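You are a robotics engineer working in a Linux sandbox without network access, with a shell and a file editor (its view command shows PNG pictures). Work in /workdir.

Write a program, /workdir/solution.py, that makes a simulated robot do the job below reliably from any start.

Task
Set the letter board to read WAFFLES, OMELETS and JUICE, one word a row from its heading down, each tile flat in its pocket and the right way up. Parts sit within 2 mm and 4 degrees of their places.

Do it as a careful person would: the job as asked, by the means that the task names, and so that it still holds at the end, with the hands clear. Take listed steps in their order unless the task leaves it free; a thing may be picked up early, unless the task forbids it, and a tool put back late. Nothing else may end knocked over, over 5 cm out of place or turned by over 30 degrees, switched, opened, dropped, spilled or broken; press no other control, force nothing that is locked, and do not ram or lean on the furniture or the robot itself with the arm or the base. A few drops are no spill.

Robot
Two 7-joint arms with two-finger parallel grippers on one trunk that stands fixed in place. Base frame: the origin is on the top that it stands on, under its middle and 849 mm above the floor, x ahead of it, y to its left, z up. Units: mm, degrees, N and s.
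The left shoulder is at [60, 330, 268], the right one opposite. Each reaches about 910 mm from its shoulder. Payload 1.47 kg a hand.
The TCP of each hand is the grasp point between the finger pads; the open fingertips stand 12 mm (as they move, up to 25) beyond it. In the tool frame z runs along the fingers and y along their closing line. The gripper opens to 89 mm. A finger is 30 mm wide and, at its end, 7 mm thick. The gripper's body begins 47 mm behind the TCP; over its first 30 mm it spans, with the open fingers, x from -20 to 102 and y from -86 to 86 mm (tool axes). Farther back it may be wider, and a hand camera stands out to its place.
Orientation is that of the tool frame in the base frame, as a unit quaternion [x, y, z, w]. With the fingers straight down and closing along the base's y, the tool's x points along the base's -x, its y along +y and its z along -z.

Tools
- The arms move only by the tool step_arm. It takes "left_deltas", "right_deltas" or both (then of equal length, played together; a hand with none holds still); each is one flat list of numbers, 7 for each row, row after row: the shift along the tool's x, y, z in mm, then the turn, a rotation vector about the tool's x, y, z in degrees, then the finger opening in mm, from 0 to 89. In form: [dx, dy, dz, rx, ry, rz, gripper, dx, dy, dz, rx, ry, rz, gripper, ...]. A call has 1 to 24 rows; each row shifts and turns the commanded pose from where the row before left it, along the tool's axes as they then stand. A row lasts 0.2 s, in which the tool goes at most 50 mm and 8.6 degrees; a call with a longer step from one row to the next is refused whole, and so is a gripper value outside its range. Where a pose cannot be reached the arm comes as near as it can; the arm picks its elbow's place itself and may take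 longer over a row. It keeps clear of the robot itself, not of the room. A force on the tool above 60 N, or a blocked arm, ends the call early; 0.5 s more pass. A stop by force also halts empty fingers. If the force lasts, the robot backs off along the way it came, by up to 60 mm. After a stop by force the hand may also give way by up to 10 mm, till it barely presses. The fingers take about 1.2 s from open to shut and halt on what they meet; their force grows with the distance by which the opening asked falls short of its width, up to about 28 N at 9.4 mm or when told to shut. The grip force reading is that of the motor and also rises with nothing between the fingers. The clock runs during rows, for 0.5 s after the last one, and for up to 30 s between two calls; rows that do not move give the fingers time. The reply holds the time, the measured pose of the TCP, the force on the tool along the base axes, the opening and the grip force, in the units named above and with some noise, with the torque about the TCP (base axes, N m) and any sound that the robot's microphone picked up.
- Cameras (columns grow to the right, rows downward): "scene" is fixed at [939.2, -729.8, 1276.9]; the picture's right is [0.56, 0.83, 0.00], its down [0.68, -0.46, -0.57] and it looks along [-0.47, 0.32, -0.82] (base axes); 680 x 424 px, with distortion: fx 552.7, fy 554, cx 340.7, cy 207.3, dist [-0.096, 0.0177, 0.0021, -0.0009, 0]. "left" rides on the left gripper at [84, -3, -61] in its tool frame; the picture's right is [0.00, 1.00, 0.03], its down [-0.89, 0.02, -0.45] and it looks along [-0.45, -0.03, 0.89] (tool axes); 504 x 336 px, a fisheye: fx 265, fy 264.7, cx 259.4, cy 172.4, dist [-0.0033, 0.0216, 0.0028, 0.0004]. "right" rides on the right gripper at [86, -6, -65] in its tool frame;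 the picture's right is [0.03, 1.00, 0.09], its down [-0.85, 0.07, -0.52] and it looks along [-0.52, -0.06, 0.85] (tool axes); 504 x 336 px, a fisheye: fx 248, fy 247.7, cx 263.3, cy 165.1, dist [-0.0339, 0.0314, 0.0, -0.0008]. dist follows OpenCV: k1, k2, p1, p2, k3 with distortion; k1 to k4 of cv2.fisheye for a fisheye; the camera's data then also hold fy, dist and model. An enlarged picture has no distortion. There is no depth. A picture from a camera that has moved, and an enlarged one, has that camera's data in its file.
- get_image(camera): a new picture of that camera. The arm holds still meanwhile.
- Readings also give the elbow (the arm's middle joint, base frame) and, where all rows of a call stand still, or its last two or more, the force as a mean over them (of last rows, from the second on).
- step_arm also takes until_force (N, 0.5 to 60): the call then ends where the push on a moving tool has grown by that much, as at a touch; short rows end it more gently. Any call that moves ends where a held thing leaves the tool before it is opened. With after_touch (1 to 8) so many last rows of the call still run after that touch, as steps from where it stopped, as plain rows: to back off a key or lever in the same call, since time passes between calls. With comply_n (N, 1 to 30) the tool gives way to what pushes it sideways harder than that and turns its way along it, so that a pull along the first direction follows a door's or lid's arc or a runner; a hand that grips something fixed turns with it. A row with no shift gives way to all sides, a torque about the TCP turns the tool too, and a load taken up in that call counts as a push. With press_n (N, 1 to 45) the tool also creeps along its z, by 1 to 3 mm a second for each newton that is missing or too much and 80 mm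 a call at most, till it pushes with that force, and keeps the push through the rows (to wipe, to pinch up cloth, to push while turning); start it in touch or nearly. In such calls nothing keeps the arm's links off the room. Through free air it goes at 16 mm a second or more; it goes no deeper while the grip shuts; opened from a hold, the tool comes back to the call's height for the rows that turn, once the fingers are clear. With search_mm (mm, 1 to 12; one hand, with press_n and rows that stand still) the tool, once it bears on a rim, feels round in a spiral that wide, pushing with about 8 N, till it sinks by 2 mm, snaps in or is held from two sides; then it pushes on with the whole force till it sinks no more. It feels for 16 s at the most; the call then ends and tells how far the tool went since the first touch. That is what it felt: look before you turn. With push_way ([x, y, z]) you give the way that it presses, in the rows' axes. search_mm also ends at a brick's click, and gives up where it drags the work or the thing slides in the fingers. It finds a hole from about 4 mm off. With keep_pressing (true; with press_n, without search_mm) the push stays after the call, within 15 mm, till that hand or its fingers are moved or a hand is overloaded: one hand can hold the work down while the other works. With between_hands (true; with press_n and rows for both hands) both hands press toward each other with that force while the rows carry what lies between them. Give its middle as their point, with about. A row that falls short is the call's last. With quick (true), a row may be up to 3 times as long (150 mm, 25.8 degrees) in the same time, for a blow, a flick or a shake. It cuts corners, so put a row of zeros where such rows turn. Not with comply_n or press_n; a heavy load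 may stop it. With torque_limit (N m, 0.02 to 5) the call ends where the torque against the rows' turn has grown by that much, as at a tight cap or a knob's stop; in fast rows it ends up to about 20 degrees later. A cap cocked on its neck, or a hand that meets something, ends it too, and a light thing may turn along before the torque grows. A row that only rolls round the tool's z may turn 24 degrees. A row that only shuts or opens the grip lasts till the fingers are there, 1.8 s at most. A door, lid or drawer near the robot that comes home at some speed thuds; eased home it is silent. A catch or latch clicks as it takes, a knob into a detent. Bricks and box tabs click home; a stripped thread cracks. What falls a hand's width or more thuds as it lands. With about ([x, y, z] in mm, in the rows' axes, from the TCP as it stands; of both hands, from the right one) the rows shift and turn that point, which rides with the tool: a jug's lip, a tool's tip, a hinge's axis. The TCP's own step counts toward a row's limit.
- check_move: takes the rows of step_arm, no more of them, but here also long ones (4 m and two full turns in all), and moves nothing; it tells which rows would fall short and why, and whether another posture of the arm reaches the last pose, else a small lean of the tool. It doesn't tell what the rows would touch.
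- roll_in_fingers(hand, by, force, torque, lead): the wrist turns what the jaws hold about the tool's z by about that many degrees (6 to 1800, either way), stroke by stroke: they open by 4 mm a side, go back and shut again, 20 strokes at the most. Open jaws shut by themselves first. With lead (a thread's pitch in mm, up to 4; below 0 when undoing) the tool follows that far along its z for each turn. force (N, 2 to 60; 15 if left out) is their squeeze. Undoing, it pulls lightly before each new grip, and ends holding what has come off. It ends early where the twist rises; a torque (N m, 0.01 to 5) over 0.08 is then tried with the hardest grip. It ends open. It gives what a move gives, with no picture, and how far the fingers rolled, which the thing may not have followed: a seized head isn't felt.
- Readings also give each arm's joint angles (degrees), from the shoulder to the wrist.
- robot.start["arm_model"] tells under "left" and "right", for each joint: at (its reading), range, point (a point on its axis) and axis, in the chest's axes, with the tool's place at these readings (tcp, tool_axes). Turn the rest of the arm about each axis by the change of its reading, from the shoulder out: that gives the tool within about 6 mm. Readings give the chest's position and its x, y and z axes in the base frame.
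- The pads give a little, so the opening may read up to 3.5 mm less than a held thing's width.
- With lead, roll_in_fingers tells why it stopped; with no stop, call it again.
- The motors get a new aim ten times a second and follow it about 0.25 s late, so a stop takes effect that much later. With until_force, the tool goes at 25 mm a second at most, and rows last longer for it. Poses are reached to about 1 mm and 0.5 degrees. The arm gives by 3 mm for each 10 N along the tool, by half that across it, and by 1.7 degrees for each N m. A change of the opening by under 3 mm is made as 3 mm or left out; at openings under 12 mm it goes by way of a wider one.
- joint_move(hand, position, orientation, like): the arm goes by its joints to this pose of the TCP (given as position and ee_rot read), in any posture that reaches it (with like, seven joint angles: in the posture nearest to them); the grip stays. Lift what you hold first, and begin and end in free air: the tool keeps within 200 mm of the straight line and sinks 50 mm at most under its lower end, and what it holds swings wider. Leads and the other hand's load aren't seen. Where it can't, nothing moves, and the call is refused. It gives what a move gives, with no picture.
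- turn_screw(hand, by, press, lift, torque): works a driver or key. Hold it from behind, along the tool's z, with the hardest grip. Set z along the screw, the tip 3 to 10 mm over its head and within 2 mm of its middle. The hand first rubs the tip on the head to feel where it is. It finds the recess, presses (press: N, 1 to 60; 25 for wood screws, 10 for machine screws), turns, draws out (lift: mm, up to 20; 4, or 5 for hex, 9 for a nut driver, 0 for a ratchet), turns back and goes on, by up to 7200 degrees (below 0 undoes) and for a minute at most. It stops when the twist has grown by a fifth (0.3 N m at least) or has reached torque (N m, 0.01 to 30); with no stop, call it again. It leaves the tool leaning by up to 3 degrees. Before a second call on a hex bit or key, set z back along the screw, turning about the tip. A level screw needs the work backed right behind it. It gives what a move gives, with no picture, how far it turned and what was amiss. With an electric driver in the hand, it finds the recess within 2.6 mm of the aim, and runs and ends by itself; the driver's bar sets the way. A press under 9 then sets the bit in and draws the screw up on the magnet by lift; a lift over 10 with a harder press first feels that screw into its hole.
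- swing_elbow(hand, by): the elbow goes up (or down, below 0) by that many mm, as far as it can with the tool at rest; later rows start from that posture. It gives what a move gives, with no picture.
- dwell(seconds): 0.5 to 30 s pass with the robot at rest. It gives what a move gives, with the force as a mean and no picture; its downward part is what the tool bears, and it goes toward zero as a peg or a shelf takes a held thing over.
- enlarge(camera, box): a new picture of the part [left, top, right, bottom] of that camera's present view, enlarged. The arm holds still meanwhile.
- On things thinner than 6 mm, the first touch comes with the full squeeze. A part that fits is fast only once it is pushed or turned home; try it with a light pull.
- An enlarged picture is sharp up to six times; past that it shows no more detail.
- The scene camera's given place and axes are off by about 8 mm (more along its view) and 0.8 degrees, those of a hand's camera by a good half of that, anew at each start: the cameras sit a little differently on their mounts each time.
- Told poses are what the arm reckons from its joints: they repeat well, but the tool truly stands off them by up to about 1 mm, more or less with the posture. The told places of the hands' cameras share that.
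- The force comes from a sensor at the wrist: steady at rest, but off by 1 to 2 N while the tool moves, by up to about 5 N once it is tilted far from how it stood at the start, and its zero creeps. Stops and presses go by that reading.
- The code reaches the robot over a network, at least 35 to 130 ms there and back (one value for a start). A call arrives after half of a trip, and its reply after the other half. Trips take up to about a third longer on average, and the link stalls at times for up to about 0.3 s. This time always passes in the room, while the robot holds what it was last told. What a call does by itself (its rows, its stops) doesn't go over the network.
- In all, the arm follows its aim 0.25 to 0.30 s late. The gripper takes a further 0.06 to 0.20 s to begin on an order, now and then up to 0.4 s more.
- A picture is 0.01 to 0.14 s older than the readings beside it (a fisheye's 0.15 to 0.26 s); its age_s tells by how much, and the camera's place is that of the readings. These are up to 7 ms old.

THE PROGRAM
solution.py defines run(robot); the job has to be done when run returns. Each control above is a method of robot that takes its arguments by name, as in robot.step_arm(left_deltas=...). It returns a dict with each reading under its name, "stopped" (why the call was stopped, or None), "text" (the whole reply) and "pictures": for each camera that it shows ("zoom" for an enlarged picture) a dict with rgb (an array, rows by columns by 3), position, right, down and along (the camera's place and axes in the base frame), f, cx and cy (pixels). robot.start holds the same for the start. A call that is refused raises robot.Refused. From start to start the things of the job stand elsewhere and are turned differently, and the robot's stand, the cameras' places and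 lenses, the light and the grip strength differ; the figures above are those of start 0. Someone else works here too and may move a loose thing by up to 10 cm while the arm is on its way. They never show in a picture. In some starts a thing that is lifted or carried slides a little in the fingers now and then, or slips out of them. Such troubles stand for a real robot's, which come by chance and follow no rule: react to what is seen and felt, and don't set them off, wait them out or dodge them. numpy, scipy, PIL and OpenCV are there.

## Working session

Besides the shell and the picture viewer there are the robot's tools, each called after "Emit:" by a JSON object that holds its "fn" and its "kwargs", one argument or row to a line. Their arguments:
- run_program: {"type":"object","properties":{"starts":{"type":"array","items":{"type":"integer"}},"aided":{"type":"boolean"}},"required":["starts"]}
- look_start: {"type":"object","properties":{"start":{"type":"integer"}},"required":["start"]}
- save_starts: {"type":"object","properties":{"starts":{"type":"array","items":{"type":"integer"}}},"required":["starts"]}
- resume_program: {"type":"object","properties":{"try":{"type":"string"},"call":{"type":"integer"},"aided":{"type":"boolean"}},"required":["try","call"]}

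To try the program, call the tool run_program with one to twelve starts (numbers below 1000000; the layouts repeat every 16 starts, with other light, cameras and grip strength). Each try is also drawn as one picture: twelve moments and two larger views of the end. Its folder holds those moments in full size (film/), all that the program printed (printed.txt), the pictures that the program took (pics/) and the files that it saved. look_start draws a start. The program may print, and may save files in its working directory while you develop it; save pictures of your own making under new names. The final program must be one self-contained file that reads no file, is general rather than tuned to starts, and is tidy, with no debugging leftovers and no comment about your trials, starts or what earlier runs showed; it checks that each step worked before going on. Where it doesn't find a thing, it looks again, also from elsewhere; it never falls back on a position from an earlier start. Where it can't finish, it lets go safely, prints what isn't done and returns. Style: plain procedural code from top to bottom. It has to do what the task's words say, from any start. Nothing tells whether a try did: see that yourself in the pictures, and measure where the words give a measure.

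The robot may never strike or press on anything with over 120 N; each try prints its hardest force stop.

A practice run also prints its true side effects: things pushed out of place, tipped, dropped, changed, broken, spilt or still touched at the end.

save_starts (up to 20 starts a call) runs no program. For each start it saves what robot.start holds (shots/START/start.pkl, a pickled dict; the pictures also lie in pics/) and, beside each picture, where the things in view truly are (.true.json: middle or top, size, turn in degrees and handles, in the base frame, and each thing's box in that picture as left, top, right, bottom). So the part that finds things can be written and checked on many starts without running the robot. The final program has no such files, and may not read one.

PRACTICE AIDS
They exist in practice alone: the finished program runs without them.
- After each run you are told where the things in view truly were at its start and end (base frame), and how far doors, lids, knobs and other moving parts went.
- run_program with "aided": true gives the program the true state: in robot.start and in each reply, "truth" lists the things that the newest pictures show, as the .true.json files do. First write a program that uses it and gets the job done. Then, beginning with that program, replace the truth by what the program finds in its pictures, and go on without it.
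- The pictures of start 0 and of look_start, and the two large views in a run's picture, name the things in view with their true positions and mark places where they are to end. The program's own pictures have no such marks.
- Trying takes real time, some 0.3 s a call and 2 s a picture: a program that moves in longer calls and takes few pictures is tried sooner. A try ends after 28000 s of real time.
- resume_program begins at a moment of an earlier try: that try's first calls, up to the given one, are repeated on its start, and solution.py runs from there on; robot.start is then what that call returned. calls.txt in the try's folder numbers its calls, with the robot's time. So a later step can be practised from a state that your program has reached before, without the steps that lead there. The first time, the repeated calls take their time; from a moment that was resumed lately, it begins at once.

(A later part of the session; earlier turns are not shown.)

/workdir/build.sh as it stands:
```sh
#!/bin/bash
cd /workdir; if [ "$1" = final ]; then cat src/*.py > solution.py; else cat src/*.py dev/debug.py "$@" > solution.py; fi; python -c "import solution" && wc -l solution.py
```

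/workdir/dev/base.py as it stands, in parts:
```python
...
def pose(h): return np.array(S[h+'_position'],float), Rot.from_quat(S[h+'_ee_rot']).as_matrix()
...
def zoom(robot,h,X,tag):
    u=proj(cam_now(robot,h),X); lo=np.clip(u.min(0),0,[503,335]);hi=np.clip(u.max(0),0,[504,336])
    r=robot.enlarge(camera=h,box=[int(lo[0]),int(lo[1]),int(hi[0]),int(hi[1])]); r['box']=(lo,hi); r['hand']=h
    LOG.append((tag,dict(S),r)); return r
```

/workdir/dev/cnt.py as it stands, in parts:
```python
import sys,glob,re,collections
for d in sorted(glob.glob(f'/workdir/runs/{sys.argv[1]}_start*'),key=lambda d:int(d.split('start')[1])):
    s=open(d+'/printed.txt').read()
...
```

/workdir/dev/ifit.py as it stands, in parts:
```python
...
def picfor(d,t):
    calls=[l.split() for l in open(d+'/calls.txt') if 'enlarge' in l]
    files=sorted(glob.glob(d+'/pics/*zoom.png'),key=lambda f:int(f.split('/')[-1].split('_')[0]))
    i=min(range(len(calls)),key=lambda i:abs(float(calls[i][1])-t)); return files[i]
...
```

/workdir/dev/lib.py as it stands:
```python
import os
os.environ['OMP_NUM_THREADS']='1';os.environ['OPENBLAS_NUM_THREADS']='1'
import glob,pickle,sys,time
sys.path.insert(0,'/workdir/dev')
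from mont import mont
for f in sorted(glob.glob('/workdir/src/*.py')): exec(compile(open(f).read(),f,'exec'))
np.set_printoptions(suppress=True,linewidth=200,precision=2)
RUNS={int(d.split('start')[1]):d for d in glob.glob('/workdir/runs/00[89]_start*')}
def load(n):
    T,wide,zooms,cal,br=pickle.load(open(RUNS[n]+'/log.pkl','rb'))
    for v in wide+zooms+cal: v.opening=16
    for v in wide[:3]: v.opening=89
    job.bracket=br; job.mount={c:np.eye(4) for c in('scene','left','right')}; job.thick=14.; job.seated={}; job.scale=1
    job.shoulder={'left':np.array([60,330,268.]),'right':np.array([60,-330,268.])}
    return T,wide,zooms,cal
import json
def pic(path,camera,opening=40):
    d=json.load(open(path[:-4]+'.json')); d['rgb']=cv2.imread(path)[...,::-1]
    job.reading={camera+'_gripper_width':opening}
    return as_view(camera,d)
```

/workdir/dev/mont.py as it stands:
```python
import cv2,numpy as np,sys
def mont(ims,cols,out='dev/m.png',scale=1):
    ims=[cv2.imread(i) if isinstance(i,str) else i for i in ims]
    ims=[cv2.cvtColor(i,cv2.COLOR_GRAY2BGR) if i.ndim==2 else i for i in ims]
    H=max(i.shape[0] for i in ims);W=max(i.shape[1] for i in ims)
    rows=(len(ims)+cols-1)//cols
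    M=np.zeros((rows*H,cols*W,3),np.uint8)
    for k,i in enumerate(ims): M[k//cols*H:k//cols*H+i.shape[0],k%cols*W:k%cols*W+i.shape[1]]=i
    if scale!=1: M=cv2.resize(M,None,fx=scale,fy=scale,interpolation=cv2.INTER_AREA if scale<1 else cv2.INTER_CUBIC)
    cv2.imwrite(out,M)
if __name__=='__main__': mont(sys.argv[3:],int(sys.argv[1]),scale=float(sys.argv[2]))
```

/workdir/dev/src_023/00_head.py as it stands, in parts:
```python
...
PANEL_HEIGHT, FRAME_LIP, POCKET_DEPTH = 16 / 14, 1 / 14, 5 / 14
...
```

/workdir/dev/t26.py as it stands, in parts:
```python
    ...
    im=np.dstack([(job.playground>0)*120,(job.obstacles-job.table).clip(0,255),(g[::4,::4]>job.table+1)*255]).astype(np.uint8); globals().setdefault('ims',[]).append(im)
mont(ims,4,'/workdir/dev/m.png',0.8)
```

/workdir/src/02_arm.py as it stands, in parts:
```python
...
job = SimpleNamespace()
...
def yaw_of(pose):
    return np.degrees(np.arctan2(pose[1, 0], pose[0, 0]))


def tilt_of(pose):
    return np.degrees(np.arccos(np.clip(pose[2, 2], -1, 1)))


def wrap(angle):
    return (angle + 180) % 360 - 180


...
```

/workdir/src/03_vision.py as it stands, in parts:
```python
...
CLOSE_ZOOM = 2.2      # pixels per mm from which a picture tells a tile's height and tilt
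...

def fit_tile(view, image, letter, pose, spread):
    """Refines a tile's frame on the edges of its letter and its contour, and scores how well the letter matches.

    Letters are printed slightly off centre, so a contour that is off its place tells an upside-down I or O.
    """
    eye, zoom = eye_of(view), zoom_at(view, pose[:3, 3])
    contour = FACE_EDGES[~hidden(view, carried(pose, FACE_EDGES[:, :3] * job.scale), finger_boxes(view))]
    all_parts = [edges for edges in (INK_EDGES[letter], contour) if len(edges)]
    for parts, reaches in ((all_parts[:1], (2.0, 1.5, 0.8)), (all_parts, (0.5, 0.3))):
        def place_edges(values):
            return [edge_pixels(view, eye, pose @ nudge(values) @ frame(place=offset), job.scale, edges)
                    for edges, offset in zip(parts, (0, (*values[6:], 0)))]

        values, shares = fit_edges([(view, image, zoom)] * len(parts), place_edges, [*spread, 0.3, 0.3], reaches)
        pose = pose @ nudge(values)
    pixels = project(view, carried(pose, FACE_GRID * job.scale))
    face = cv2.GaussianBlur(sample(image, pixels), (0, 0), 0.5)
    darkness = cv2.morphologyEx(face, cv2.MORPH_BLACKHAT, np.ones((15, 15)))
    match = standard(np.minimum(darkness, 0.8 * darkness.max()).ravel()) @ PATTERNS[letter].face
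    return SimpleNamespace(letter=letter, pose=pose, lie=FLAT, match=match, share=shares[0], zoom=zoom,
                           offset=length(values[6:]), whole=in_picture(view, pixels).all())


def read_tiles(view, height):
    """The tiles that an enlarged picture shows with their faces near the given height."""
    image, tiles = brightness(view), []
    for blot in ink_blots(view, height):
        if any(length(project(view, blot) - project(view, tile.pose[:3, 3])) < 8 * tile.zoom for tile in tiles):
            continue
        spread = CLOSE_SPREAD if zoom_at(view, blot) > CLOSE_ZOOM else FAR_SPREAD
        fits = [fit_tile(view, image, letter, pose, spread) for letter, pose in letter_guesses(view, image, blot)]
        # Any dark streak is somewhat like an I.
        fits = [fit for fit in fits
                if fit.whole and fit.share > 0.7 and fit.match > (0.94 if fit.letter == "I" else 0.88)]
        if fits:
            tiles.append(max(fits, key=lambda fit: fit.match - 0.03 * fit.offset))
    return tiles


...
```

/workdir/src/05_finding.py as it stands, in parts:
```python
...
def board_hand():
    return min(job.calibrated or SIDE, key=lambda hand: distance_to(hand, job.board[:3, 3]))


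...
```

```bash
cd /workdir && cat > dev/ifit2.py <<'E'
from lib import *
import inspect as _i, multiprocessing as mp
src=open('/workdir/src/03_vision.py').read()
a=src.index('def fit_tile'); b=src.index('def read_tiles'); FT=src[a:b]
VAR={'old':FT,'r1':FT.replace('(0.5, 0.3))','(1.0, 0.5, 0.3))'),'r15':FT.replace('(0.5, 0.3))','(1.5, 0.8, 0.5, 0.3))'),
 'r15b':FT.replace('(0.5, 0.3))','(1.5, 0.8, 0.5, 0.3))').replace('(2.0, 1.5, 0.8)','(2.0, 1.5)')}
import lib
def work(d):
    L=pickle.load(open(d+'/log.pkl','rb')); S=[l for l in L if l[0]=='survey'][0][1]; vars(job).update(S)
    files=sorted(glob.glob(d+'/pics/*zoom.png'),key=lambda f:int(f.split('/')[-1].split('_')[0]))[-4:]
    hand=board_hand(); h=job.board[2,3]+(1-POCKET_DEPTH)*job.thick
    items=[('end',pic(f,hand,89 if '024' in d else 16),h) for f in files]+[('look',l[4],job.table+job.thick) for l in L if l[0]=='look']
    out=[]
    for name,code in VAR.items():
        exec(code,vars(lib))
        for kind,v,h in items:
            for t in read_tiles(v,h):
                if t.zoom>CLOSE_ZOOM and t.match>.93: out.append((name,kind,t.letter,tilt_of(t.pose),t.pose[2,3]-h,abs(wrap(yaw_of(t.pose)-yaw_of(job.board)))>90))
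    return out
with mp.Pool(os.cpu_count()) as p: R=sum(p.map(work,sorted(glob.glob('/workdir/runs/02[34]_start*'))),[])
for kind in('end','look'):
  for grp in ('I','O','ACEFJLMSTUW'):
    for name in VAR:
        r=np.array([x[3:] for x in R if x[0]==name and x[1]==kind and x[2] in grp],float)
        print(kind,grp,name,len(r),'tilt med/90/max',np.percentile(r[:,0],[50,90,100]),'>2.5:',(r[:,0]>2.5).sum(),'dz sd',r[:,1].std().round(2),'flipped',int(r[:,2].sum()) if kind=='end' else '')
E
cd dev && nproc && time python ifit2.py
```

```text
2
end I old 12 tilt med/90/max [0.34 5.62 6.74] >2.5: 2 dz sd 1.87 flipped 1
end I r1 12 tilt med/90/max [0.31 0.8  1.14] >2.5: 0 dz sd 0.82 flipped 1
end I r15 12 tilt med/90/max [0.22 0.81 1.13] >2.5: 0 dz sd 0.82 flipped 1
end I r15b 12 tilt med/90/max [0.22 0.81 1.12] >2.5: 0 dz sd 0.81 flipped 1
end O old 35 tilt med/90/max [0.17 0.34 0.69] >2.5: 0 dz sd 0.32 flipped 0
end O r1 35 tilt med/90/max [0.17 0.36 0.69] >2.5: 0 dz sd 0.32 flipped 0
end O r15 35 tilt med/90/max [0.18 0.64 4.8 ] >2.5: 2 dz sd 0.36 flipped 1
end O r15b 35 tilt med/90/max [0.17 0.48 4.61] >2.5: 1 dz sd 0.31 flipped 2
end ACEFJLMSTUW old 397 tilt med/90/max [0.18 0.47 1.54] >2.5: 0 dz sd 0.35 flipped 0
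end ACEFJLMSTUW r1 397 tilt med/90/max [0.18 0.53 3.54] >2.5: 3 dz sd 0.38 flipped 0
end ACEFJLMSTUW r15 395 tilt med/90/max [0.18 0.62 5.88] >2.5: 10 dz sd 0.55 flipped 0
end ACEFJLMSTUW r15b 396 tilt med/90/max [0.19 0.63 4.61] >2.5: 9 dz sd 0.55 flipped 0
look I old 27 tilt med/90/max [0.17 0.36 0.5 ] >2.5: 0 dz sd 0.48 flipped 
look I r1 27 tilt med/90/max [0.17 0.4  6.94] >2.5: 1 dz sd 0.49 flipped 
look I r15 27 tilt med/90/max [0.16 0.4  8.26] >2.5: 1 dz sd 0.55 flipped 
look I r15b 27 tilt med/90/max [0.16 0.4  1.58] >2.5: 0 dz sd 0.49 flipped 
look O old 26 tilt med/90/max [0.14 0.25 0.32] >2.5: 0 dz sd 0.47 flipped 
look O r1 26 tilt med/90/max [0.14 0.25 0.32] >2.5: 0 dz sd 0.46 flipped 
look O r15 26 tilt med/90/max [0.14 0.25 0.32] >2.5: 0 dz sd 0.46 flipped 
look O r15b 26 tilt med/90/max [0.14 0.25 0.32] >2.5: 0 dz sd 0.46 flipped 
look ACEFJLMSTUW old 453 tilt med/90/max [0.12 0.3  2.54] >2.5: 1 dz sd 1.62 flipped 
look ACEFJLMSTUW r1 453 tilt med/90/max [0.12 0.3  2.49] >2.5: 0 dz sd 1.62 flipped 
look ACEFJLMSTUW r15 454 tilt med/90/max [0.12 0.31 2.68] >2.5: 1 dz sd 1.62 flipped 
look ACEFJLMSTUW r15b 453 tilt med/90/max [0.12 0.3  2.62] >2.5: 1 dz sd 1.62 flipped 
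real	1m7.901s
user	2m10.541s
sys	0m2.726s
```

```bash
cd /workdir && ./build.sh final && python -c "import solution" && awk 'length>120' solution.py | wc -l && grep -n -E "open\(|pickle|print\(|import " solution.py && md5sum solution.py && cp solution.py dev/final_025.py && python -c "
import random; random.seed(7)
print([random.randrange(1000,60000)*16+k for k in range(16)]); print([random.randrange(1000,60000)*16+k for k in range(16)])"
```

```text
1640 solution.py
0
2:import collections
3:import contextlib
4:import itertools
5:from types import SimpleNamespace
7:import cv2
8:import numpy as np
9:from scipy import ndimage
10:from scipy.optimize import least_squares
11:from scipy.spatial.transform import Rotation
1634:        print("The board reads", ", ".join(WORDS))
1637:        print(f"Not finished, as {trouble}. Letters not set: {empty}")
6df0b1b86eeacbfdc965710f4e3bff57  solution.py
[355552, 174177, 430002, 698547, 66628, 91957, 877174, 577911, 114696, 399449, 627098, 76827, 548092, 241133, 55326, 106127]
[470704, 454481, 89250, 268355, 111108, 593813, 461142, 77975, 883016, 608921, 145818, 250091, 677260, 673917, 627326, 80879]
```

Emit:
{"fn": "run_program", "kwargs": {
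  "starts": [66628,91957,877174,577911,114696,399449,627098,76827,548092,241133,55326,106127]
}}

```text
start 66628: the program ran to its end; ended at 1071 s after 866 calls; force stops 0; side effects: none; picture: runs/025_start66628/film.png
truly, at the start (base frame, mm): letter board middle [382.0, 47.0, 8.0], turned 92.0 degrees; letter tile middle [620.0, 255.0, 6.0], turned -173.0 degrees; letter tile middle [123.0, -244.0, 6.0], turned 109.0 degrees; letter tile middle [617.0, 543.0, 6.0], turned 154.0 degrees; letter tile middle [403.0, -348.0, 6.0], turned -162.0 degrees; letter tile middle [307.0, -286.0, 6.0], turned 139.0 degrees; letter tile middle [503.0, 278.0, 6.0], turned -176.0 degrees; letter tile middle [417.0, -264.0, 6.0], turned 167.0 degrees; letter tile middle [358.0, -200.0, 6.0], turned 80.0 degrees; letter tile middle [591.0, -253.0, 6.0], turned -63.0 degrees; letter tile middle [515.0, 365.0, 6.0], turned -115.0 degrees; letter tile middle [372.0, 458.0, 6.0], turned 173.0 degrees; letter tile middle [208.0, 269.0, 6.0], turned -54.0 degrees; letter tile middle [94.0, 192.0, 6.0], turned 112.0 degrees; letter tile middle [203.0, -152.0, 6.0], turned 159.0 degrees; letter tile middle [420.0, -196.0, 6.0], turned -179.0 degrees
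truly, at the end (base frame, mm): letter board middle [382.0, 47.0, 8.0], turned 92.0 degrees; letter tile middle [336.0, -106.0, 18.0], turned 91.0 degrees; letter tile middle [335.0, -55.0, 18.0], turned 92.0 degrees; letter tile middle [332.0, 46.0, 18.0], turned 92.0 degrees; letter tile middle [333.0, -4.0, 18.0], turned 92.0 degrees; letter tile middle [331.0, 96.0, 18.0], turned 91.0 degrees; letter tile middle [466.0, 150.0, 18.0], turned 91.0 degrees; letter tile middle [327.0, 197.0, 18.0], turned 92.0 degrees; letter tile middle [405.0, -104.0, 18.0], turned 92.0 degrees; letter tile middle [403.0, -53.0, 18.0], turned 92.0 degrees; letter tile middle [329.0, 146.0, 18.0], turned 92.0 degrees; letter tile middle [401.0, 48.0, 18.0], turned 92.0 degrees; letter tile middle [399.0, 98.0, 18.0], turned 92.0 degrees; letter tile middle [398.0, 148.0, 18.0], turned 92.0 degrees; letter tile middle [396.0, 199.0, 18.0], turned 91.0 degrees; letter tile middle [471.0, -51.0, 18.0], turned 92.0 degrees
The board reads WAFFLES, OMELETS, JUICE

start 91957: the program ran to its end; ended at 986 s after 732 calls; force stops 0; side effects: none; picture: runs/025_start91957/film.png
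truly, at the start (base frame, mm): letter board middle [278.0, -21.0, 1.0], turned 83.0 degrees; letter tile middle [345.0, -290.0, 0.0], turned -29.0 degrees; letter tile middle [654.0, -275.0, 0.0], turned -70.0 degrees; letter tile middle [234.0, -265.0, 0.0], turned -13.0 degrees; letter tile middle [213.0, -335.0, 0.0], turned -119.0 degrees; letter tile middle [292.0, 358.0, 0.0], turned -50.0 degrees; letter tile middle [478.0, 273.0, 0.0], turned -51.0 degrees; letter tile middle [408.0, -344.0, 0.0], turned -43.0 degrees; letter tile middle [286.0, 196.0, 0.0], turned 153.0 degrees; letter tile middle [381.0, -235.0, 0.0], turned 105.0 degrees; letter tile middle [312.0, -228.0, 0.0], turned 108.0 degrees; letter tile middle [157.0, -260.0, 0.0], turned 172.0 degrees; letter tile middle [451.0, -148.0, 0.0], turned -14.0 degrees; letter tile middle [321.0, 268.0, 0.0], turned -153.0 degrees; letter tile middle [444.0, 442.0, 0.0], turned -146.0 degrees; letter tile middle [185.0, 331.0, 0.0], turned 63.0 degrees
truly, at the end (base frame, mm): letter board middle [278.0, -21.0, 1.0], turned 83.0 degrees; letter tile middle [223.0, -135.0, 10.0], turned 83.0 degrees; letter tile middle [228.0, -95.0, 10.0], turned 83.0 degrees; letter tile middle [233.0, -56.0, 10.0], turned 83.0 degrees; letter tile middle [238.0, -16.0, 10.0], turned 83.0 degrees; letter tile middle [243.0, 23.0, 10.0], turned 83.0 degrees; letter tile middle [248.0, 63.0, 10.0], turned 83.0 degrees; letter tile middle [253.0, 103.0, 10.0], turned 83.0 degrees; letter tile middle [277.0, -142.0, 10.0], turned 82.0 degrees; letter tile middle [282.0, -102.0, 10.0], turned 83.0 degrees; letter tile middle [298.0, 17.0, 10.0], turned 83.0 degrees; letter tile middle [292.0, -23.0, 10.0], turned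 83.0 degrees; letter tile middle [287.0, -63.0, 10.0], turned 83.0 degrees; letter tile middle [303.0, 57.0, 10.0], turned 83.0 degrees; letter tile middle [307.0, 96.0, 10.0], turned 82.0 degrees; letter tile middle [336.0, -109.0, 10.0], turned 83.0 degrees
The board reads WAFFLES, OMELETS, JUICE

start 877174: the program ran to its end; ended at 1015 s after 767 calls; force stops 0; side effects: none; picture: runs/025_start877174/film.png
truly, at the start (base frame, mm): letter board middle [367.0, -32.0, 2.0], turned 89.0 degrees; letter tile middle [355.0, -410.0, 0.0], turned -134.0 degrees; letter tile middle [423.0, 252.0, 0.0], turned -173.0 degrees; letter tile middle [609.0, -125.0, 0.0], turned 133.0 degrees; letter tile middle [502.0, 177.0, 0.0], turned 124.0 degrees; letter tile middle [375.0, -258.0, 0.0], turned -80.0 degrees; letter tile middle [232.0, -289.0, 0.0], turned 169.0 degrees; letter tile middle [183.0, 156.0, 0.0], turned -107.0 degrees; letter tile middle [534.0, 411.0, 0.0], turned 152.0 degrees; letter tile middle [370.0, -344.0, 0.0], turned 25.0 degrees; letter tile middle [516.0, 317.0, 0.0], turned -88.0 degrees; letter tile middle [487.0, -289.0, 0.0], turned -20.0 degrees; letter tile middle [500.0, 247.0, 0.0], turned 7.0 degrees; letter tile middle [564.0, -427.0, 0.0], turned -35.0 degrees; letter tile middle [247.0, 239.0, 0.0], turned 127.0 degrees; letter tile middle [460.0, -358.0, 0.0], turned 165.0 degrees
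truly, at the end (base frame, mm): letter board middle [367.0, -33.0, 2.0], turned 89.0 degrees; letter tile middle [320.0, -163.0, 12.0], turned 89.0 degrees; letter tile middle [321.0, -119.0, 12.0], turned 89.0 degrees; letter tile middle [323.0, -75.0, 12.0], turned 89.0 degrees; letter tile middle [324.0, -31.0, 12.0], turned 89.0 degrees; letter tile middle [325.0, 12.0, 12.0], turned 89.0 degrees; letter tile middle [445.0, 52.0, 12.0], turned 89.0 degrees; letter tile middle [326.0, 100.0, 12.0], turned 89.0 degrees; letter tile middle [380.0, -164.0, 12.0], turned 89.0 degrees; letter tile middle [381.0, -120.0, 12.0], turned 89.0 degrees; letter tile middle [382.0, -77.0, 12.0], turned 89.0 degrees; letter tile middle [383.0, -33.0, 12.0], turned 89.0 degrees; letter tile middle [384.0, 10.0, 12.0], turned 88.0 degrees; letter tile middle [385.0, 54.0, 12.0], turned 89.0 degrees; letter tile middle [386.0, 98.0, 12.0], turned 89.0 degrees; letter tile middle [441.0, -121.0, 12.0], turned 89.0 degrees
The board reads WAFFLES, OMELETS, JUICE

start 577911: the program ran to its end; ended at 1014 s after 744 calls; force stops 0; side effects: none; picture: runs/025_start577911/film.png
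truly, at the start (base frame, mm): letter board middle [367.0, 6.0, 5.0], turned -86.0 degrees; letter tile middle [351.0, 198.0, 3.0], turned -85.0 degrees; letter tile middle [194.0, 298.0, 3.0], turned 180.0 degrees; letter tile middle [223.0, 221.0, 3.0], turned 5.0 degrees; letter tile middle [402.0, 374.0, 3.0], turned -68.0 degrees; letter tile middle [43.0, 235.0, 3.0], turned 23.0 degrees; letter tile middle [146.0, 206.0, 3.0], turned -10.0 degrees; letter tile middle [380.0, -343.0, 3.0], turned 11.0 degrees; letter tile middle [328.0, -241.0, 3.0], turned 48.0 degrees; letter tile middle [154.0, 365.0, 3.0], turned -17.0 degrees; letter tile middle [398.0, 297.0, 3.0], turned -63.0 degrees; letter tile middle [290.0, -368.0, 3.0], turned 119.0 degrees; letter tile middle [560.0, 178.0, 3.0], turned -133.0 degrees; letter tile middle [333.0, -467.0, 3.0], turned -107.0 degrees; letter tile middle [589.0, -318.0, 3.0], turned -67.0 degrees; letter tile middle [428.0, -431.0, 3.0], turned -9.0 degrees
truly, at the end (base frame, mm): letter board middle [367.0, 6.0, 5.0], turned -86.0 degrees; letter tile middle [401.0, 130.0, 15.0], turned -86.0 degrees; letter tile middle [403.0, 89.0, 15.0], turned -86.0 degrees; letter tile middle [406.0, 49.0, 15.0], turned -86.0 degrees; letter tile middle [408.0, 8.0, 15.0], turned -87.0 degrees; letter tile middle [353.0, 4.0, 15.0], turned -86.0 degrees; letter tile middle [303.0, -80.0, 15.0], turned -87.0 degrees; letter tile middle [361.0, -116.0, 15.0], turned -86.0 degrees; letter tile middle [346.0, 126.0, 15.0], turned -86.0 degrees; letter tile middle [348.0, 85.0, 15.0], turned -86.0 degrees; letter tile middle [351.0, 45.0, 15.0], turned -86.0 degrees; letter tile middle [411.0, -32.0, 15.0], turned -86.0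 degrees; letter tile middle [355.0, -36.0, 15.0], turned -86.0 degrees; letter tile middle [358.0, -76.0, 15.0], turned -86.0 degrees; letter tile middle [416.0, -113.0, 15.0], turned -86.0 degrees; letter tile middle [292.0, 82.0, 15.0], turned -86.0 degrees
The board reads WAFFLES, OMELETS, JUICE

start 114696: the program ran to its end; ended at 992 s after 725 calls; force stops 0; side effects: none; picture: runs/025_start114696/film.png
truly, at the start (base frame, mm): letter board middle [369.0, 31.0, 6.0], turned -99.0 degrees; letter tile middle [341.0, 295.0, 5.0], turned -175.0 degrees; letter tile middle [202.0, -408.0, 5.0], turned 179.0 degrees; letter tile middle [219.0, 401.0, 5.0], turned -17.0 degrees; letter tile middle [288.0, -273.0, 5.0], turned 159.0 degrees; letter tile middle [628.0, 295.0, 5.0], turned 58.0 degrees; letter tile middle [175.0, -151.0, 5.0], turned -82.0 degrees; letter tile middle [420.0, 261.0, 5.0], turned 70.0 degrees; letter tile middle [376.0, 405.0, 5.0], turned 172.0 degrees; letter tile middle [214.0, -293.0, 5.0], turned 54.0 degrees; letter tile middle [604.0, 161.0, 5.0], turned 167.0 degrees; letter tile middle [459.0, 375.0, 5.0], turned -33.0 degrees; letter tile middle [231.0, -226.0, 5.0], turned -24.0 degrees; letter tile middle [465.0, 309.0, 5.0], turned 79.0 degrees; letter tile middle [563.0, -211.0, 5.0], turned -104.0 degrees; letter tile middle [442.0, -257.0, 5.0], turned 73.0 degrees
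truly, at the end (base frame, mm): letter board middle [367.0, 33.0, 6.0], turned -99.0 degrees; letter tile middle [434.0, 162.0, 16.0], turned -99.0 degrees; letter tile middle [427.0, 118.0, 16.0], turned -99.0 degrees; letter tile middle [413.0, 26.0, 16.0], turned -99.0 degrees; letter tile middle [420.0, 71.0, 16.0], turned -98.0 degrees; letter tile middle [351.0, 35.0, 16.0], turned -99.0 degrees; letter tile middle [344.0, -10.0, 16.0], turned -99.0 degrees; letter tile middle [392.0, -112.0, 16.0], turned -99.0 degrees; letter tile middle [372.0, 172.0, 16.0], turned -97.0 degrees; letter tile middle [365.0, 126.0, 16.0], turned -99.0 degrees; letter tile middle [399.0, -66.0, 16.0], turned -100.0 degrees; letter tile middle [406.0, -20.0, 16.0], turned -99.0 degrees; letter tile middle [274.0, -46.0, 16.0], turned -99.0 degrees; letter tile middle [337.0, -56.0, 16.0], turned -99.0 degrees; letter tile middle [330.0, -101.0, 16.0], turned -99.0 degrees; letter tile middle [303.0, 136.0, 16.0], turned -99.0 degrees
The board reads WAFFLES, OMELETS, JUICE

start 399449: the program ran to its end; ended at 944 s after 717 calls; force stops 0; side effects: none; picture: runs/025_start399449/film.png
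truly, at the start (base frame, mm): letter board middle [328.0, -18.0, 6.0], turned 91.0 degrees; letter tile middle [318.0, 188.0, 5.0], turned -160.0 degrees; letter tile middle [552.0, -180.0, 5.0], turned -149.0 degrees; letter tile middle [218.0, 193.0, 5.0], turned 114.0 degrees; letter tile middle [203.0, -226.0, 5.0], turned 166.0 degrees; letter tile middle [261.0, 360.0, 5.0], turned 101.0 degrees; letter tile middle [540.0, -316.0, 5.0], turned -168.0 degrees; letter tile middle [359.0, 240.0, 5.0], turned 179.0 degrees; letter tile middle [283.0, -292.0, 5.0], turned 0.0 degrees; letter tile middle [578.0, 376.0, 5.0], turned 116.0 degrees; letter tile middle [394.0, -311.0, 5.0], turned -89.0 degrees; letter tile middle [100.0, -233.0, 5.0], turned -120.0 degrees; letter tile middle [518.0, 234.0, 5.0], turned -18.0 degrees; letter tile middle [557.0, -255.0, 5.0], turned 105.0 degrees; letter tile middle [571.0, 140.0, 5.0], turned 102.0 degrees; letter tile middle [279.0, -360.0, 5.0], turned 158.0 degrees
truly, at the end (base frame, mm): letter board middle [329.0, -17.0, 6.0], turned 90.0 degrees; letter tile middle [288.0, -143.0, 15.0], turned 90.0 degrees; letter tile middle [288.0, -101.0, 15.0], turned 90.0 degrees; letter tile middle [287.0, -59.0, 15.0], turned 90.0 degrees; letter tile middle [287.0, -18.0, 15.0], turned 90.0 degrees; letter tile middle [287.0, 24.0, 15.0], turned 90.0 degrees; letter tile middle [344.0, 25.0, 15.0], turned 91.0 degrees; letter tile middle [286.0, 108.0, 15.0], turned 91.0 degrees; letter tile middle [345.0, -143.0, 15.0], turned 91.0 degrees; letter tile middle [345.0, -101.0, 15.0], turned 90.0 degrees; letter tile middle [344.0, -59.0, 15.0], turned 91.0 degrees; letter tile middle [344.0, -17.0, 15.0], turned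 90.0 degrees; letter tile middle [401.0, 67.0, 15.0], turned 91.0 degrees; letter tile middle [343.0, 67.0, 15.0], turned 91.0 degrees; letter tile middle [343.0, 109.0, 15.0], turned 90.0 degrees; letter tile middle [402.0, -100.0, 15.0], turned 90.0 degrees
The board reads WAFFLES, OMELETS, JUICE

start 627098: the program ran to its end; ended at 1005 s after 769 calls; force stops 0; side effects: none; picture: runs/025_start627098/film.png
truly, at the start (base frame, mm): letter board middle [315.0, 397.0, 5.0], turned -78.0 degrees; letter tile middle [213.0, 662.0, 4.0], turned -170.0 degrees; letter tile middle [123.0, 444.0, 4.0], turned -150.0 degrees; letter tile middle [548.0, 242.0, 4.0], turned -58.0 degrees; letter tile middle [111.0, 564.0, 4.0], turned -26.0 degrees; letter tile middle [344.0, 160.0, 4.0], turned 90.0 degrees; letter tile middle [286.0, 601.0, 4.0], turned -55.0 degrees; letter tile middle [48.0, 591.0, 4.0], turned -54.0 degrees; letter tile middle [108.0, 244.0, 4.0], turned -155.0 degrees; letter tile middle [366.0, 599.0, 4.0], turned 0.0 degrees; letter tile middle [114.0, 682.0, 4.0], turned -152.0 degrees; letter tile middle [504.0, 318.0, 4.0], turned -44.0 degrees; letter tile middle [417.0, 196.0, 4.0], turned -70.0 degrees; letter tile middle [231.0, 109.0, 4.0], turned -75.0 degrees; letter tile middle [173.0, 596.0, 4.0], turned -58.0 degrees; letter tile middle [289.0, 665.0, 4.0], turned 166.0 degrees
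truly, at the end (base frame, mm): letter board middle [313.0, 393.0, 5.0], turned -78.0 degrees; letter tile middle [327.0, 514.0, 13.0], turned -78.0 degrees; letter tile middle [335.0, 477.0, 13.0], turned -79.0 degrees; letter tile middle [342.0, 439.0, 13.0], turned -79.0 degrees; letter tile middle [351.0, 401.0, 13.0], turned -78.0 degrees; letter tile middle [299.0, 391.0, 13.0], turned -78.0 degrees; letter tile middle [263.0, 305.0, 13.0], turned -79.0 degrees; letter tile middle [323.0, 278.0, 13.0], turned -78.0 degrees; letter tile middle [276.0, 503.0, 13.0], turned -78.0 degrees; letter tile middle [284.0, 466.0, 13.0], turned -78.0 degrees; letter tile middle [307.0, 353.0, 13.0], turned -78.0 degrees; letter tile middle [358.0, 364.0, 13.0], turned -78.0 degrees; letter tile middle [366.0, 326.0, 13.0], turned -78.0 degrees; letter tile middle [314.0, 316.0, 13.0], turned -78.0 degrees; letter tile middle [374.0, 288.0, 13.0], turned -78.0 degrees; letter tile middle [232.0, 455.0, 13.0], turned -79.0 degrees
The board reads WAFFLES, OMELETS, JUICE

start 76827: the program ran to its end; ended at 911 s after 732 calls; force stops 0; side effects: none; picture: runs/025_start76827/film.png
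truly, at the start (base frame, mm): letter board middle [346.0, 30.0, 0.0], turned 96.0 degrees; letter tile middle [157.0, 86.0, -2.0], turned 139.0 degrees; letter tile middle [601.0, -273.0, -2.0], turned -119.0 degrees; letter tile middle [326.0, 247.0, -2.0], turned -66.0 degrees; letter tile middle [567.0, 112.0, -2.0], turned 157.0 degrees; letter tile middle [443.0, -197.0, -2.0], turned 178.0 degrees; letter tile middle [167.0, 202.0, -2.0], turned -161.0 degrees; letter tile middle [245.0, 240.0, -2.0], turned 156.0 degrees; letter tile middle [362.0, 340.0, -2.0], turned -43.0 degrees; letter tile middle [534.0, -241.0, -2.0], turned -118.0 degrees; letter tile middle [477.0, -260.0, -2.0], turned -166.0 degrees; letter tile middle [184.0, -101.0, -2.0], turned -175.0 degrees; letter tile middle [485.0, 404.0, -2.0], turned 63.0 degrees; letter tile middle [365.0, -205.0, -2.0], turned 110.0 degrees; letter tile middle [520.0, -171.0, -2.0], turned -3.0 degrees; letter tile middle [556.0, 320.0, -2.0], turned 50.0 degrees
truly, at the end (base frame, mm): letter board middle [393.0, 48.0, 0.0], turned 96.0 degrees; letter tile middle [364.0, -89.0, 10.0], turned 96.0 degrees; letter tile middle [359.0, -45.0, 10.0], turned 96.0 degrees; letter tile middle [353.0, -1.0, 10.0], turned 96.0 degrees; letter tile middle [349.0, 43.0, 10.0], turned 96.0 degrees; letter tile middle [409.0, 50.0, 10.0], turned 96.0 degrees; letter tile middle [414.0, 5.0, 10.0], turned 96.0 degrees; letter tile middle [335.0, 175.0, 10.0], turned 96.0 degrees; letter tile middle [423.0, -83.0, 10.0], turned 96.0 degrees; letter tile middle [419.0, -39.0, 10.0], turned 96.0 degrees; letter tile middle [340.0, 132.0, 10.0], turned 96.0 degrees; letter tile middle [345.0, 87.0, 10.0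], turned 96.0 degrees; letter tile middle [404.0, 93.0, 10.0], turned 96.0 degrees; letter tile middle [400.0, 137.0, 10.0], turned 96.0 degrees; letter tile middle [395.0, 182.0, 10.0], turned 96.0 degrees; letter tile middle [479.0, -33.0, 10.0], turned 96.0 degrees
The board reads WAFFLES, OMELETS, JUICE

start 548092: the program ran to its end; ended at 964 s after 712 calls; force stops 0; side effects: none; picture: runs/025_start548092/film.png
truly, at the start (base frame, mm): letter board middle [368.0, 22.0, 2.0], turned 95.0 degrees; letter tile middle [280.0, -186.0, 1.0], turned 177.0 degrees; letter tile middle [81.0, -169.0, 1.0], turned 65.0 degrees; letter tile middle [569.0, -43.0, 1.0], turned 98.0 degrees; letter tile middle [451.0, 249.0, 1.0], turned 81.0 degrees; letter tile middle [538.0, -316.0, 1.0], turned 112.0 degrees; letter tile middle [433.0, -214.0, 1.0], turned -174.0 degrees; letter tile middle [576.0, 117.0, 1.0], turned -122.0 degrees; letter tile middle [344.0, -307.0, 1.0], turned -154.0 degrees; letter tile middle [147.0, 202.0, 1.0], turned 93.0 degrees; letter tile middle [422.0, -316.0, 1.0], turned -11.0 degrees; letter tile middle [187.0, 108.0, 1.0], turned -69.0 degrees; letter tile middle [551.0, 268.0, 1.0], turned -35.0 degrees; letter tile middle [332.0, -237.0, 1.0], turned 166.0 degrees; letter tile middle [499.0, -268.0, 1.0], turned -101.0 degrees; letter tile middle [283.0, 220.0, 1.0], turned -81.0 degrees
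truly, at the end (base frame, mm): letter board middle [365.0, 24.0, 2.0], turned 95.0 degrees; letter tile middle [334.0, -110.0, 10.0], turned 95.0 degrees; letter tile middle [330.0, -66.0, 10.0], turned 95.0 degrees; letter tile middle [326.0, -23.0, 10.0], turned 95.0 degrees; letter tile middle [322.0, 20.0, 10.0], turned 94.0 degrees; letter tile middle [381.0, 26.0, 10.0], turned 95.0 degrees; letter tile middle [385.0, -18.0, 10.0], turned 94.0 degrees; letter tile middle [310.0, 150.0, 10.0], turned 95.0 degrees; letter tile middle [393.0, -105.0, 10.0], turned 95.0 degrees; letter tile middle [389.0, -62.0, 10.0], turned 95.0 degrees; letter tile middle [432.0, 118.0, 10.0], turned 95.0 degrees; letter tile middle [318.0, 63.0, 10.0], turned 95.0 degrees; letter tile middle [377.0, 69.0, 10.0], turned 97.0 degrees; letter tile middle [373.0, 112.0, 10.0], turned 95.0 degrees; letter tile middle [369.0, 156.0, 10.0], turned 95.0 degrees; letter tile middle [448.0, -56.0, 10.0], turned 95.0 degrees
The board reads WAFFLES, OMELETS, JUICE

start 241133: the program ran to its end; ended at 880 s after 704 calls; force stops 0; side effects: none; picture: runs/025_start241133/film.png
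truly, at the start (base frame, mm): letter board middle [337.0, -31.0, 4.0], turned -94.0 degrees; letter tile middle [311.0, 273.0, 3.0], turned 99.0 degrees; letter tile middle [237.0, 302.0, 3.0], turned 22.0 degrees; letter tile middle [520.0, 186.0, 3.0], turned -147.0 degrees; letter tile middle [213.0, -278.0, 3.0], turned -64.0 degrees; letter tile middle [267.0, -360.0, 3.0], turned 82.0 degrees; letter tile middle [345.0, -302.0, 3.0], turned -3.0 degrees; letter tile middle [322.0, -229.0, 3.0], turned 84.0 degrees; letter tile middle [176.0, 161.0, 3.0], turned -28.0 degrees; letter tile middle [523.0, -303.0, 3.0], turned -66.0 degrees; letter tile middle [485.0, 354.0, 3.0], turned 165.0 degrees; letter tile middle [389.0, 225.0, 3.0], turned -176.0 degrees; letter tile middle [442.0, 255.0, 3.0], turned 53.0 degrees; letter tile middle [394.0, -227.0, 3.0], turned -98.0 degrees; letter tile middle [110.0, -425.0, 3.0], turned -39.0 degrees; letter tile middle [339.0, 215.0, 3.0], turned 165.0 degrees
truly, at the end (base frame, mm): letter board middle [337.0, -31.0, 4.0], turned -94.0 degrees; letter tile middle [386.0, 88.0, 12.0], turned -94.0 degrees; letter tile middle [383.0, 47.0, 12.0], turned -95.0 degrees; letter tile middle [381.0, 7.0, 12.0], turned -94.0 degrees; letter tile middle [378.0, -34.0, 12.0], turned -94.0 degrees; letter tile middle [375.0, -75.0, 12.0], turned -94.0 degrees; letter tile middle [320.0, -70.0, 12.0], turned -94.0 degrees; letter tile middle [370.0, -155.0, 12.0], turned -94.0 degrees; letter tile middle [331.0, 91.0, 12.0], turned -94.0 degrees; letter tile middle [328.0, 50.0, 12.0], turned -94.0 degrees; letter tile middle [262.0, -108.0, 12.0], turned -94.0 degrees; letter tile middle [323.0, -31.0, 12.0], turned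 -94.0 degrees; letter tile middle [326.0, 11.0, 12.0], turned -94.0 degrees; letter tile middle [318.0, -111.0, 12.0], turned -94.0 degrees; letter tile middle [315.0, -152.0, 12.0], turned -94.0 degrees; letter tile middle [273.0, 55.0, 12.0], turned -94.0 degrees
The board reads WAFFLES, OMELETS, JUICE

start 55326: the program ran to its end; ended at 987 s after 765 calls; force stops 0; side effects: none; picture: runs/025_start55326/film.png
truly, at the start (base frame, mm): letter board middle [339.0, 68.0, 4.0], turned 10.0 degrees; letter tile middle [563.0, -103.0, 3.0], turned 64.0 degrees; letter tile middle [133.0, -155.0, 3.0], turned -63.0 degrees; letter tile middle [627.0, 215.0, 3.0], turned 17.0 degrees; letter tile middle [744.0, 25.0, 3.0], turned -53.0 degrees; letter tile middle [109.0, -225.0, 3.0], turned 57.0 degrees; letter tile middle [140.0, 41.0, 3.0], turned 157.0 degrees; letter tile middle [641.0, -76.0, 3.0], turned 118.0 degrees; letter tile middle [296.0, -191.0, 3.0], turned 71.0 degrees; letter tile middle [558.0, -19.0, 3.0], turned 24.0 degrees; letter tile middle [283.0, -128.0, 3.0], turned -71.0 degrees; letter tile middle [544.0, 121.0, 3.0], turned -68.0 degrees; letter tile middle [91.0, -18.0, 3.0], turned 25.0 degrees; letter tile middle [380.0, 229.0, 3.0], turned 37.0 degrees; letter tile middle [634.0, 16.0, 3.0], turned 149.0 degrees; letter tile middle [6.0, -78.0, 3.0], turned 91.0 degrees
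truly, at the end (base frame, mm): letter board middle [341.0, 38.0, 4.0], turned 14.0 degrees; letter tile middle [212.0, 48.0, 14.0], turned 14.0 degrees; letter tile middle [252.0, 58.0, 14.0], turned 14.0 degrees; letter tile middle [292.0, 68.0, 14.0], turned 14.0 degrees; letter tile middle [331.0, 78.0, 14.0], turned 14.0 degrees; letter tile middle [344.0, 24.0, 14.0], turned 14.0 degrees; letter tile middle [411.0, 97.0, 14.0], turned 14.0 degrees; letter tile middle [464.0, 53.0, 14.0], turned 14.0 degrees; letter tile middle [225.0, -6.0, 14.0], turned 14.0 degrees; letter tile middle [265.0, 4.0, 14.0], turned 13.0 degrees; letter tile middle [305.0, 13.0, 14.0], turned 14.0 degrees; letter tile middle [371.0, 87.0, 14.0], turned 14.0 degrees; letter tile middle [384.0, 33.0, 14.0], turned 14.0 degrees; letter tile middle [425.0, 43.0, 14.0], turned 14.0 degrees; letter tile middle [451.0, 107.0, 14.0], turned 14.0 degrees; letter tile middle [278.0, -50.0, 14.0], turned 14.0 degrees
The board reads WAFFLES, OMELETS, JUICE

start 106127: the program ran to its end; ended at 1034 s after 772 calls; force stops 0; side effects: none; picture: runs/025_start106127/film.png
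truly, at the start (base frame, mm): letter board middle [334.0, -6.0, 4.0], turned 91.0 degrees; letter tile middle [197.0, -243.0, 2.0], turned -85.0 degrees; letter tile middle [512.0, 238.0, 2.0], turned 66.0 degrees; letter tile middle [458.0, -328.0, 2.0], turned 22.0 degrees; letter tile middle [329.0, 352.0, 2.0], turned -144.0 degrees; letter tile middle [364.0, -405.0, 2.0], turned 175.0 degrees; letter tile middle [273.0, -240.0, 2.0], turned 162.0 degrees; letter tile middle [400.0, -287.0, 2.0], turned 166.0 degrees; letter tile middle [570.0, -423.0, 2.0], turned 115.0 degrees; letter tile middle [595.0, 148.0, 2.0], turned -7.0 degrees; letter tile middle [368.0, 227.0, 2.0], turned -134.0 degrees; letter tile middle [131.0, -215.0, 2.0], turned 76.0 degrees; letter tile middle [411.0, 316.0, 2.0], turned -112.0 degrees; letter tile middle [255.0, -347.0, 2.0], turned -1.0 degrees; letter tile middle [345.0, -251.0, 2.0], turned 178.0 degrees; letter tile middle [68.0, 166.0, 2.0], turned 138.0 degrees
truly, at the end (base frame, mm): letter board middle [334.0, -6.0, 4.0], turned 91.0 degrees; letter tile middle [289.0, -151.0, 13.0], turned 91.0 degrees; letter tile middle [288.0, -103.0, 13.0], turned 91.0 degrees; letter tile middle [286.0, -7.0, 13.0], turned 91.0 degrees; letter tile middle [287.0, -55.0, 13.0], turned 91.0 degrees; letter tile middle [285.0, 41.0, 13.0], turned 90.0 degrees; letter tile middle [284.0, 90.0, 13.0], turned 91.0 degrees; letter tile middle [349.0, 139.0, 13.0], turned 91.0 degrees; letter tile middle [355.0, -150.0, 13.0], turned 91.0 degrees; letter tile middle [354.0, -102.0, 13.0], turned 92.0 degrees; letter tile middle [352.0, -54.0, 13.0], turned 91.0 degrees; letter tile middle [351.0, -5.0, 13.0], turned 91.0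 degrees; letter tile middle [350.0, 42.0, 13.0], turned 91.0 degrees; letter tile middle [349.0, 91.0, 13.0], turned 91.0 degrees; letter tile middle [283.0, 137.0, 13.0], turned 91.0 degrees; letter tile middle [419.0, -100.0, 13.0], turned 91.0 degrees
The board reads WAFFLES, OMELETS, JUICE
```

```bash
cd /workdir && cat > dev/ends.py <<'E'
import sys,glob,cv2,re,numpy as np
sys.path.insert(0,'/workdir/dev')
from mont import mont
ims=[]
for d in sorted(glob.glob(f'/workdir/runs/{sys.argv[1]}_start*')):
    im=cv2.imread(sorted(glob.glob(d+'/film/*.png'))[-1]); f=im.astype(int)
    blue=((f[...,0]>f[...,1]+12)&(f[...,0]>f[...,2]+12)&(f[...,0]<150)).astype(np.float32)
    cream=((f[...,2]>140)&(f[...,1]>130)&(f[...,2]>f[...,0]+12)).astype(np.float32)
    s=cv2.blur(cv2.blur(blue,(15,15))*cv2.blur(cream,(15,15)),(121,71)); y,x=np.unravel_index(s.argmax(),s.shape)
    c=cv2.resize(cv2.getRectSubPix(im,(230,140),(float(x),float(y))),None,fx=2,fy=2,interpolation=cv2.INTER_CUBIC)
    cv2.putText(c,d.split('start')[1],(4,18),0,.6,(0,255,255),2); ims.append(c)
mont(ims,3,'/tmp/m.png',1)
E
python dev/ends.py 025; cut -d' ' -f4- runs/025_*/calls.txt | sed -E 's/[0-9]+(\.[0-9]+)?/N/g' | sort | uniq -c | sort -rn | cut -c1-200 | head -20; grep -c "left the tool" runs/025_*/calls.txt
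```

```text
   5349 step_arm
   2139 enlarge
   1202 check_move
    146 get_image
    108 joint_move
     61 swing_elbow
runs/025_start106127/calls.txt:0
runs/025_start114696/calls.txt:0
runs/025_start241133/calls.txt:0
runs/025_start399449/calls.txt:0
runs/025_start548092/calls.txt:0
runs/025_start55326/calls.txt:0
runs/025_start577911/calls.txt:0
runs/025_start627098/calls.txt:0
runs/025_start66628/calls.txt:0
runs/025_start76827/calls.txt:0
runs/025_start877174/calls.txt:0
runs/025_start91957/calls.txt:0
```

View /tmp/m.png

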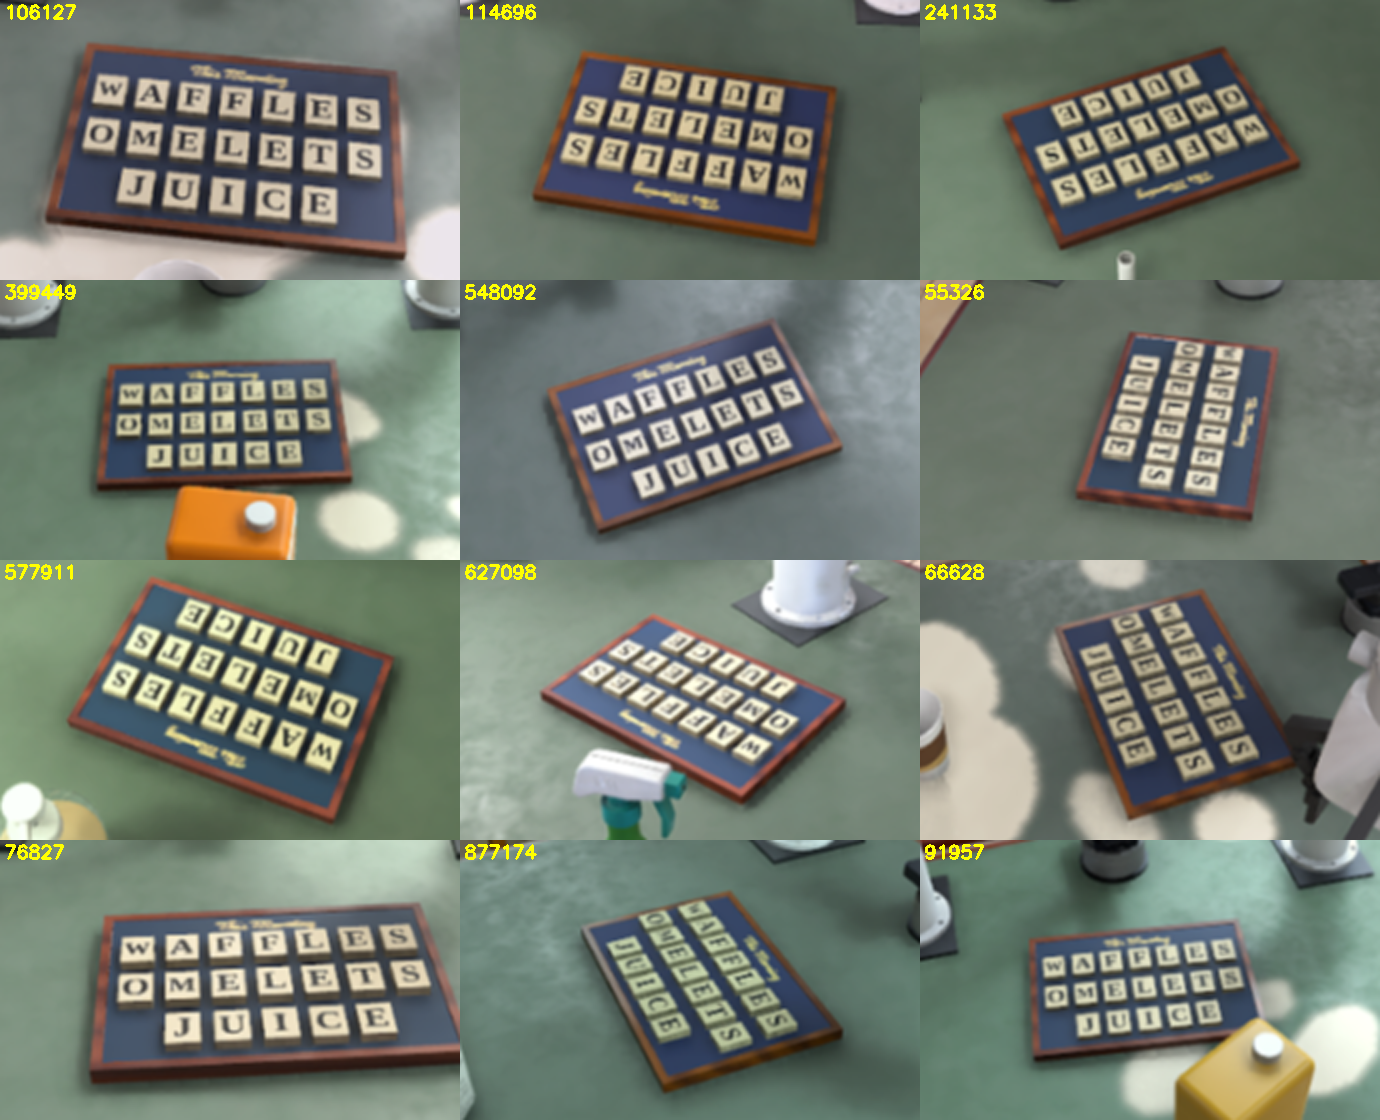

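```bash
cd /workdir && cat > dev/drops.py <<'E'
import sys,glob,re
for d in sorted(glob.glob(f'/workdir/runs/{sys.argv[1]}_start*')):
    C=[l.split() for l in open(d+'/calls.txt')]; C=[c for c in C if len(c)==4]
    s=''.join({'step_arm':'s','enlarge':'E','check_move':'c','get_image':'G','joint_move':'j','swing_elbow':'w'}[c[3]] for c in C)
    known=re.findall(r'\[(\d+)s/\d+\] DROPPED',open(d+'/printed.txt').read())
    out=[]
    for m in re.finditer(r'(?<![EG])E{1,2}([^EG]+)E{6}',s):
        gap=m.group(1); picked='sss' in gap[:gap.rfind('c')]
        out.append(f"{'DROP' if picked else 'seek'}@{float(C[m.end()-6][1]):.0f}:{m.group(0)[:-6][:26]}")
    print(d[14:],'logged',known,out)
E
python dev/drops.py '02[345]'
```

```text
023_start100 logged [] ['seek@993:Ecssss']
023_start101 logged [] ['DROP@238:Ecssssscsss', 'seek@690:Ecsss']
023_start102 logged [] []
023_start103 logged [] ['DROP@197:Ecssssscsss']
023_start104 logged [] ['seek@413:Ecccccccsss']
023_start105 logged [] ['seek@256:Ecsss']
023_start106 logged [] ['seek@1014:Ecss', 'seek@1072:Ecss', 'seek@1114:Ecss']
023_start107 logged ['505'] ['DROP@511:Ecssssscsscsss']
023_start108 logged ['224'] ['DROP@230:Ecssssscsscsss']
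023_start109 logged [] []
023_start110 logged ['698'] ['seek@238:Ecsss', 'DROP@706:Ecssssscscsss']
023_start111 logged ['396'] ['DROP@404:Ecssssscsscsss']
024_start2000 logged [] []
024_start2001 logged [] []
024_start2002 logged [] []
024_start2003 logged [] []
024_start2005 logged [] []
024_start2007 logged [] ['seek@860:Ecccccccccccccss', 'seek@906:Ecccccccccccccss']
024_start2010 logged [] []
024_start2014 logged ['573'] ['DROP@580:Ecssssscsscsss', 'seek@592:Ecsss']
024_start3008 logged ['434'] ['seek@312:Ecsss', 'DROP@440:EEssssssssscsss']
024_start3009 logged [] ['seek@968:Ecsss']
024_start3010 logged [] []
024_start3011 logged ['204', '513'] ['DROP@211:Ecssssscscsss', 'seek@518:EEscsss']
025_start106127 logged [] ['seek@265:Ecsss']
025_start114696 logged [] ['seek@332:Ecsss']
025_start241133 logged [] []
025_start399449 logged [] []
025_start548092 logged [] []
025_start55326 logged [] []
025_start577911 logged [] []
025_start627098 logged [] ['DROP@448:Ecssssscssscsss', 'DROP@657:Ecssssscscsss']
025_start66628 logged [] ['DROP@198:Ecssssscscsss', 'seek@311:Ecsss', 'DROP@532:Ecssssscscsss', 'DROP@730:Ecssssscscsss', 'DROP@796:Ecssssscscsss']
025_start76827 logged [] []
025_start877174 logged [] ['seek@502:Ecsss']
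025_start91957 logged [] []
```

```bash
cd /workdir && cat > dev/droppics.py <<'E'
import sys,glob; sys.path.insert(0,'/workdir/dev')
from mont import mont
import cv2
A=[];B=[]
for a in sys.argv[1:]:
    n,t=a.split('@'); d='/workdir/runs/'+n; t=float(t)
    calls=[l.split() for l in open(d+'/calls.txt') if 'enlarge' in l]
    files=sorted(glob.glob(d+'/pics/*zoom.png'),key=lambda f:int(f.split('/')[-1].split('_')[0]))
    i=next(i for i,c in enumerate(calls) if float(c[1])>t-0.6)
    im=cv2.imread(files[i-1]); cv2.putText(im,a[9:],(6,36),0,1.2,(0,255,255),3); A.append(im); B.append(cv2.imread(files[i+1]))
mont(A+B,len(A),'/tmp/m.png',.45)
E
python dev/droppics.py 025_start627098@448 025_start627098@657 025_start66628@198 025_start66628@532 025_start66628@730 025_start66628@796
```

```text
(no output)
```

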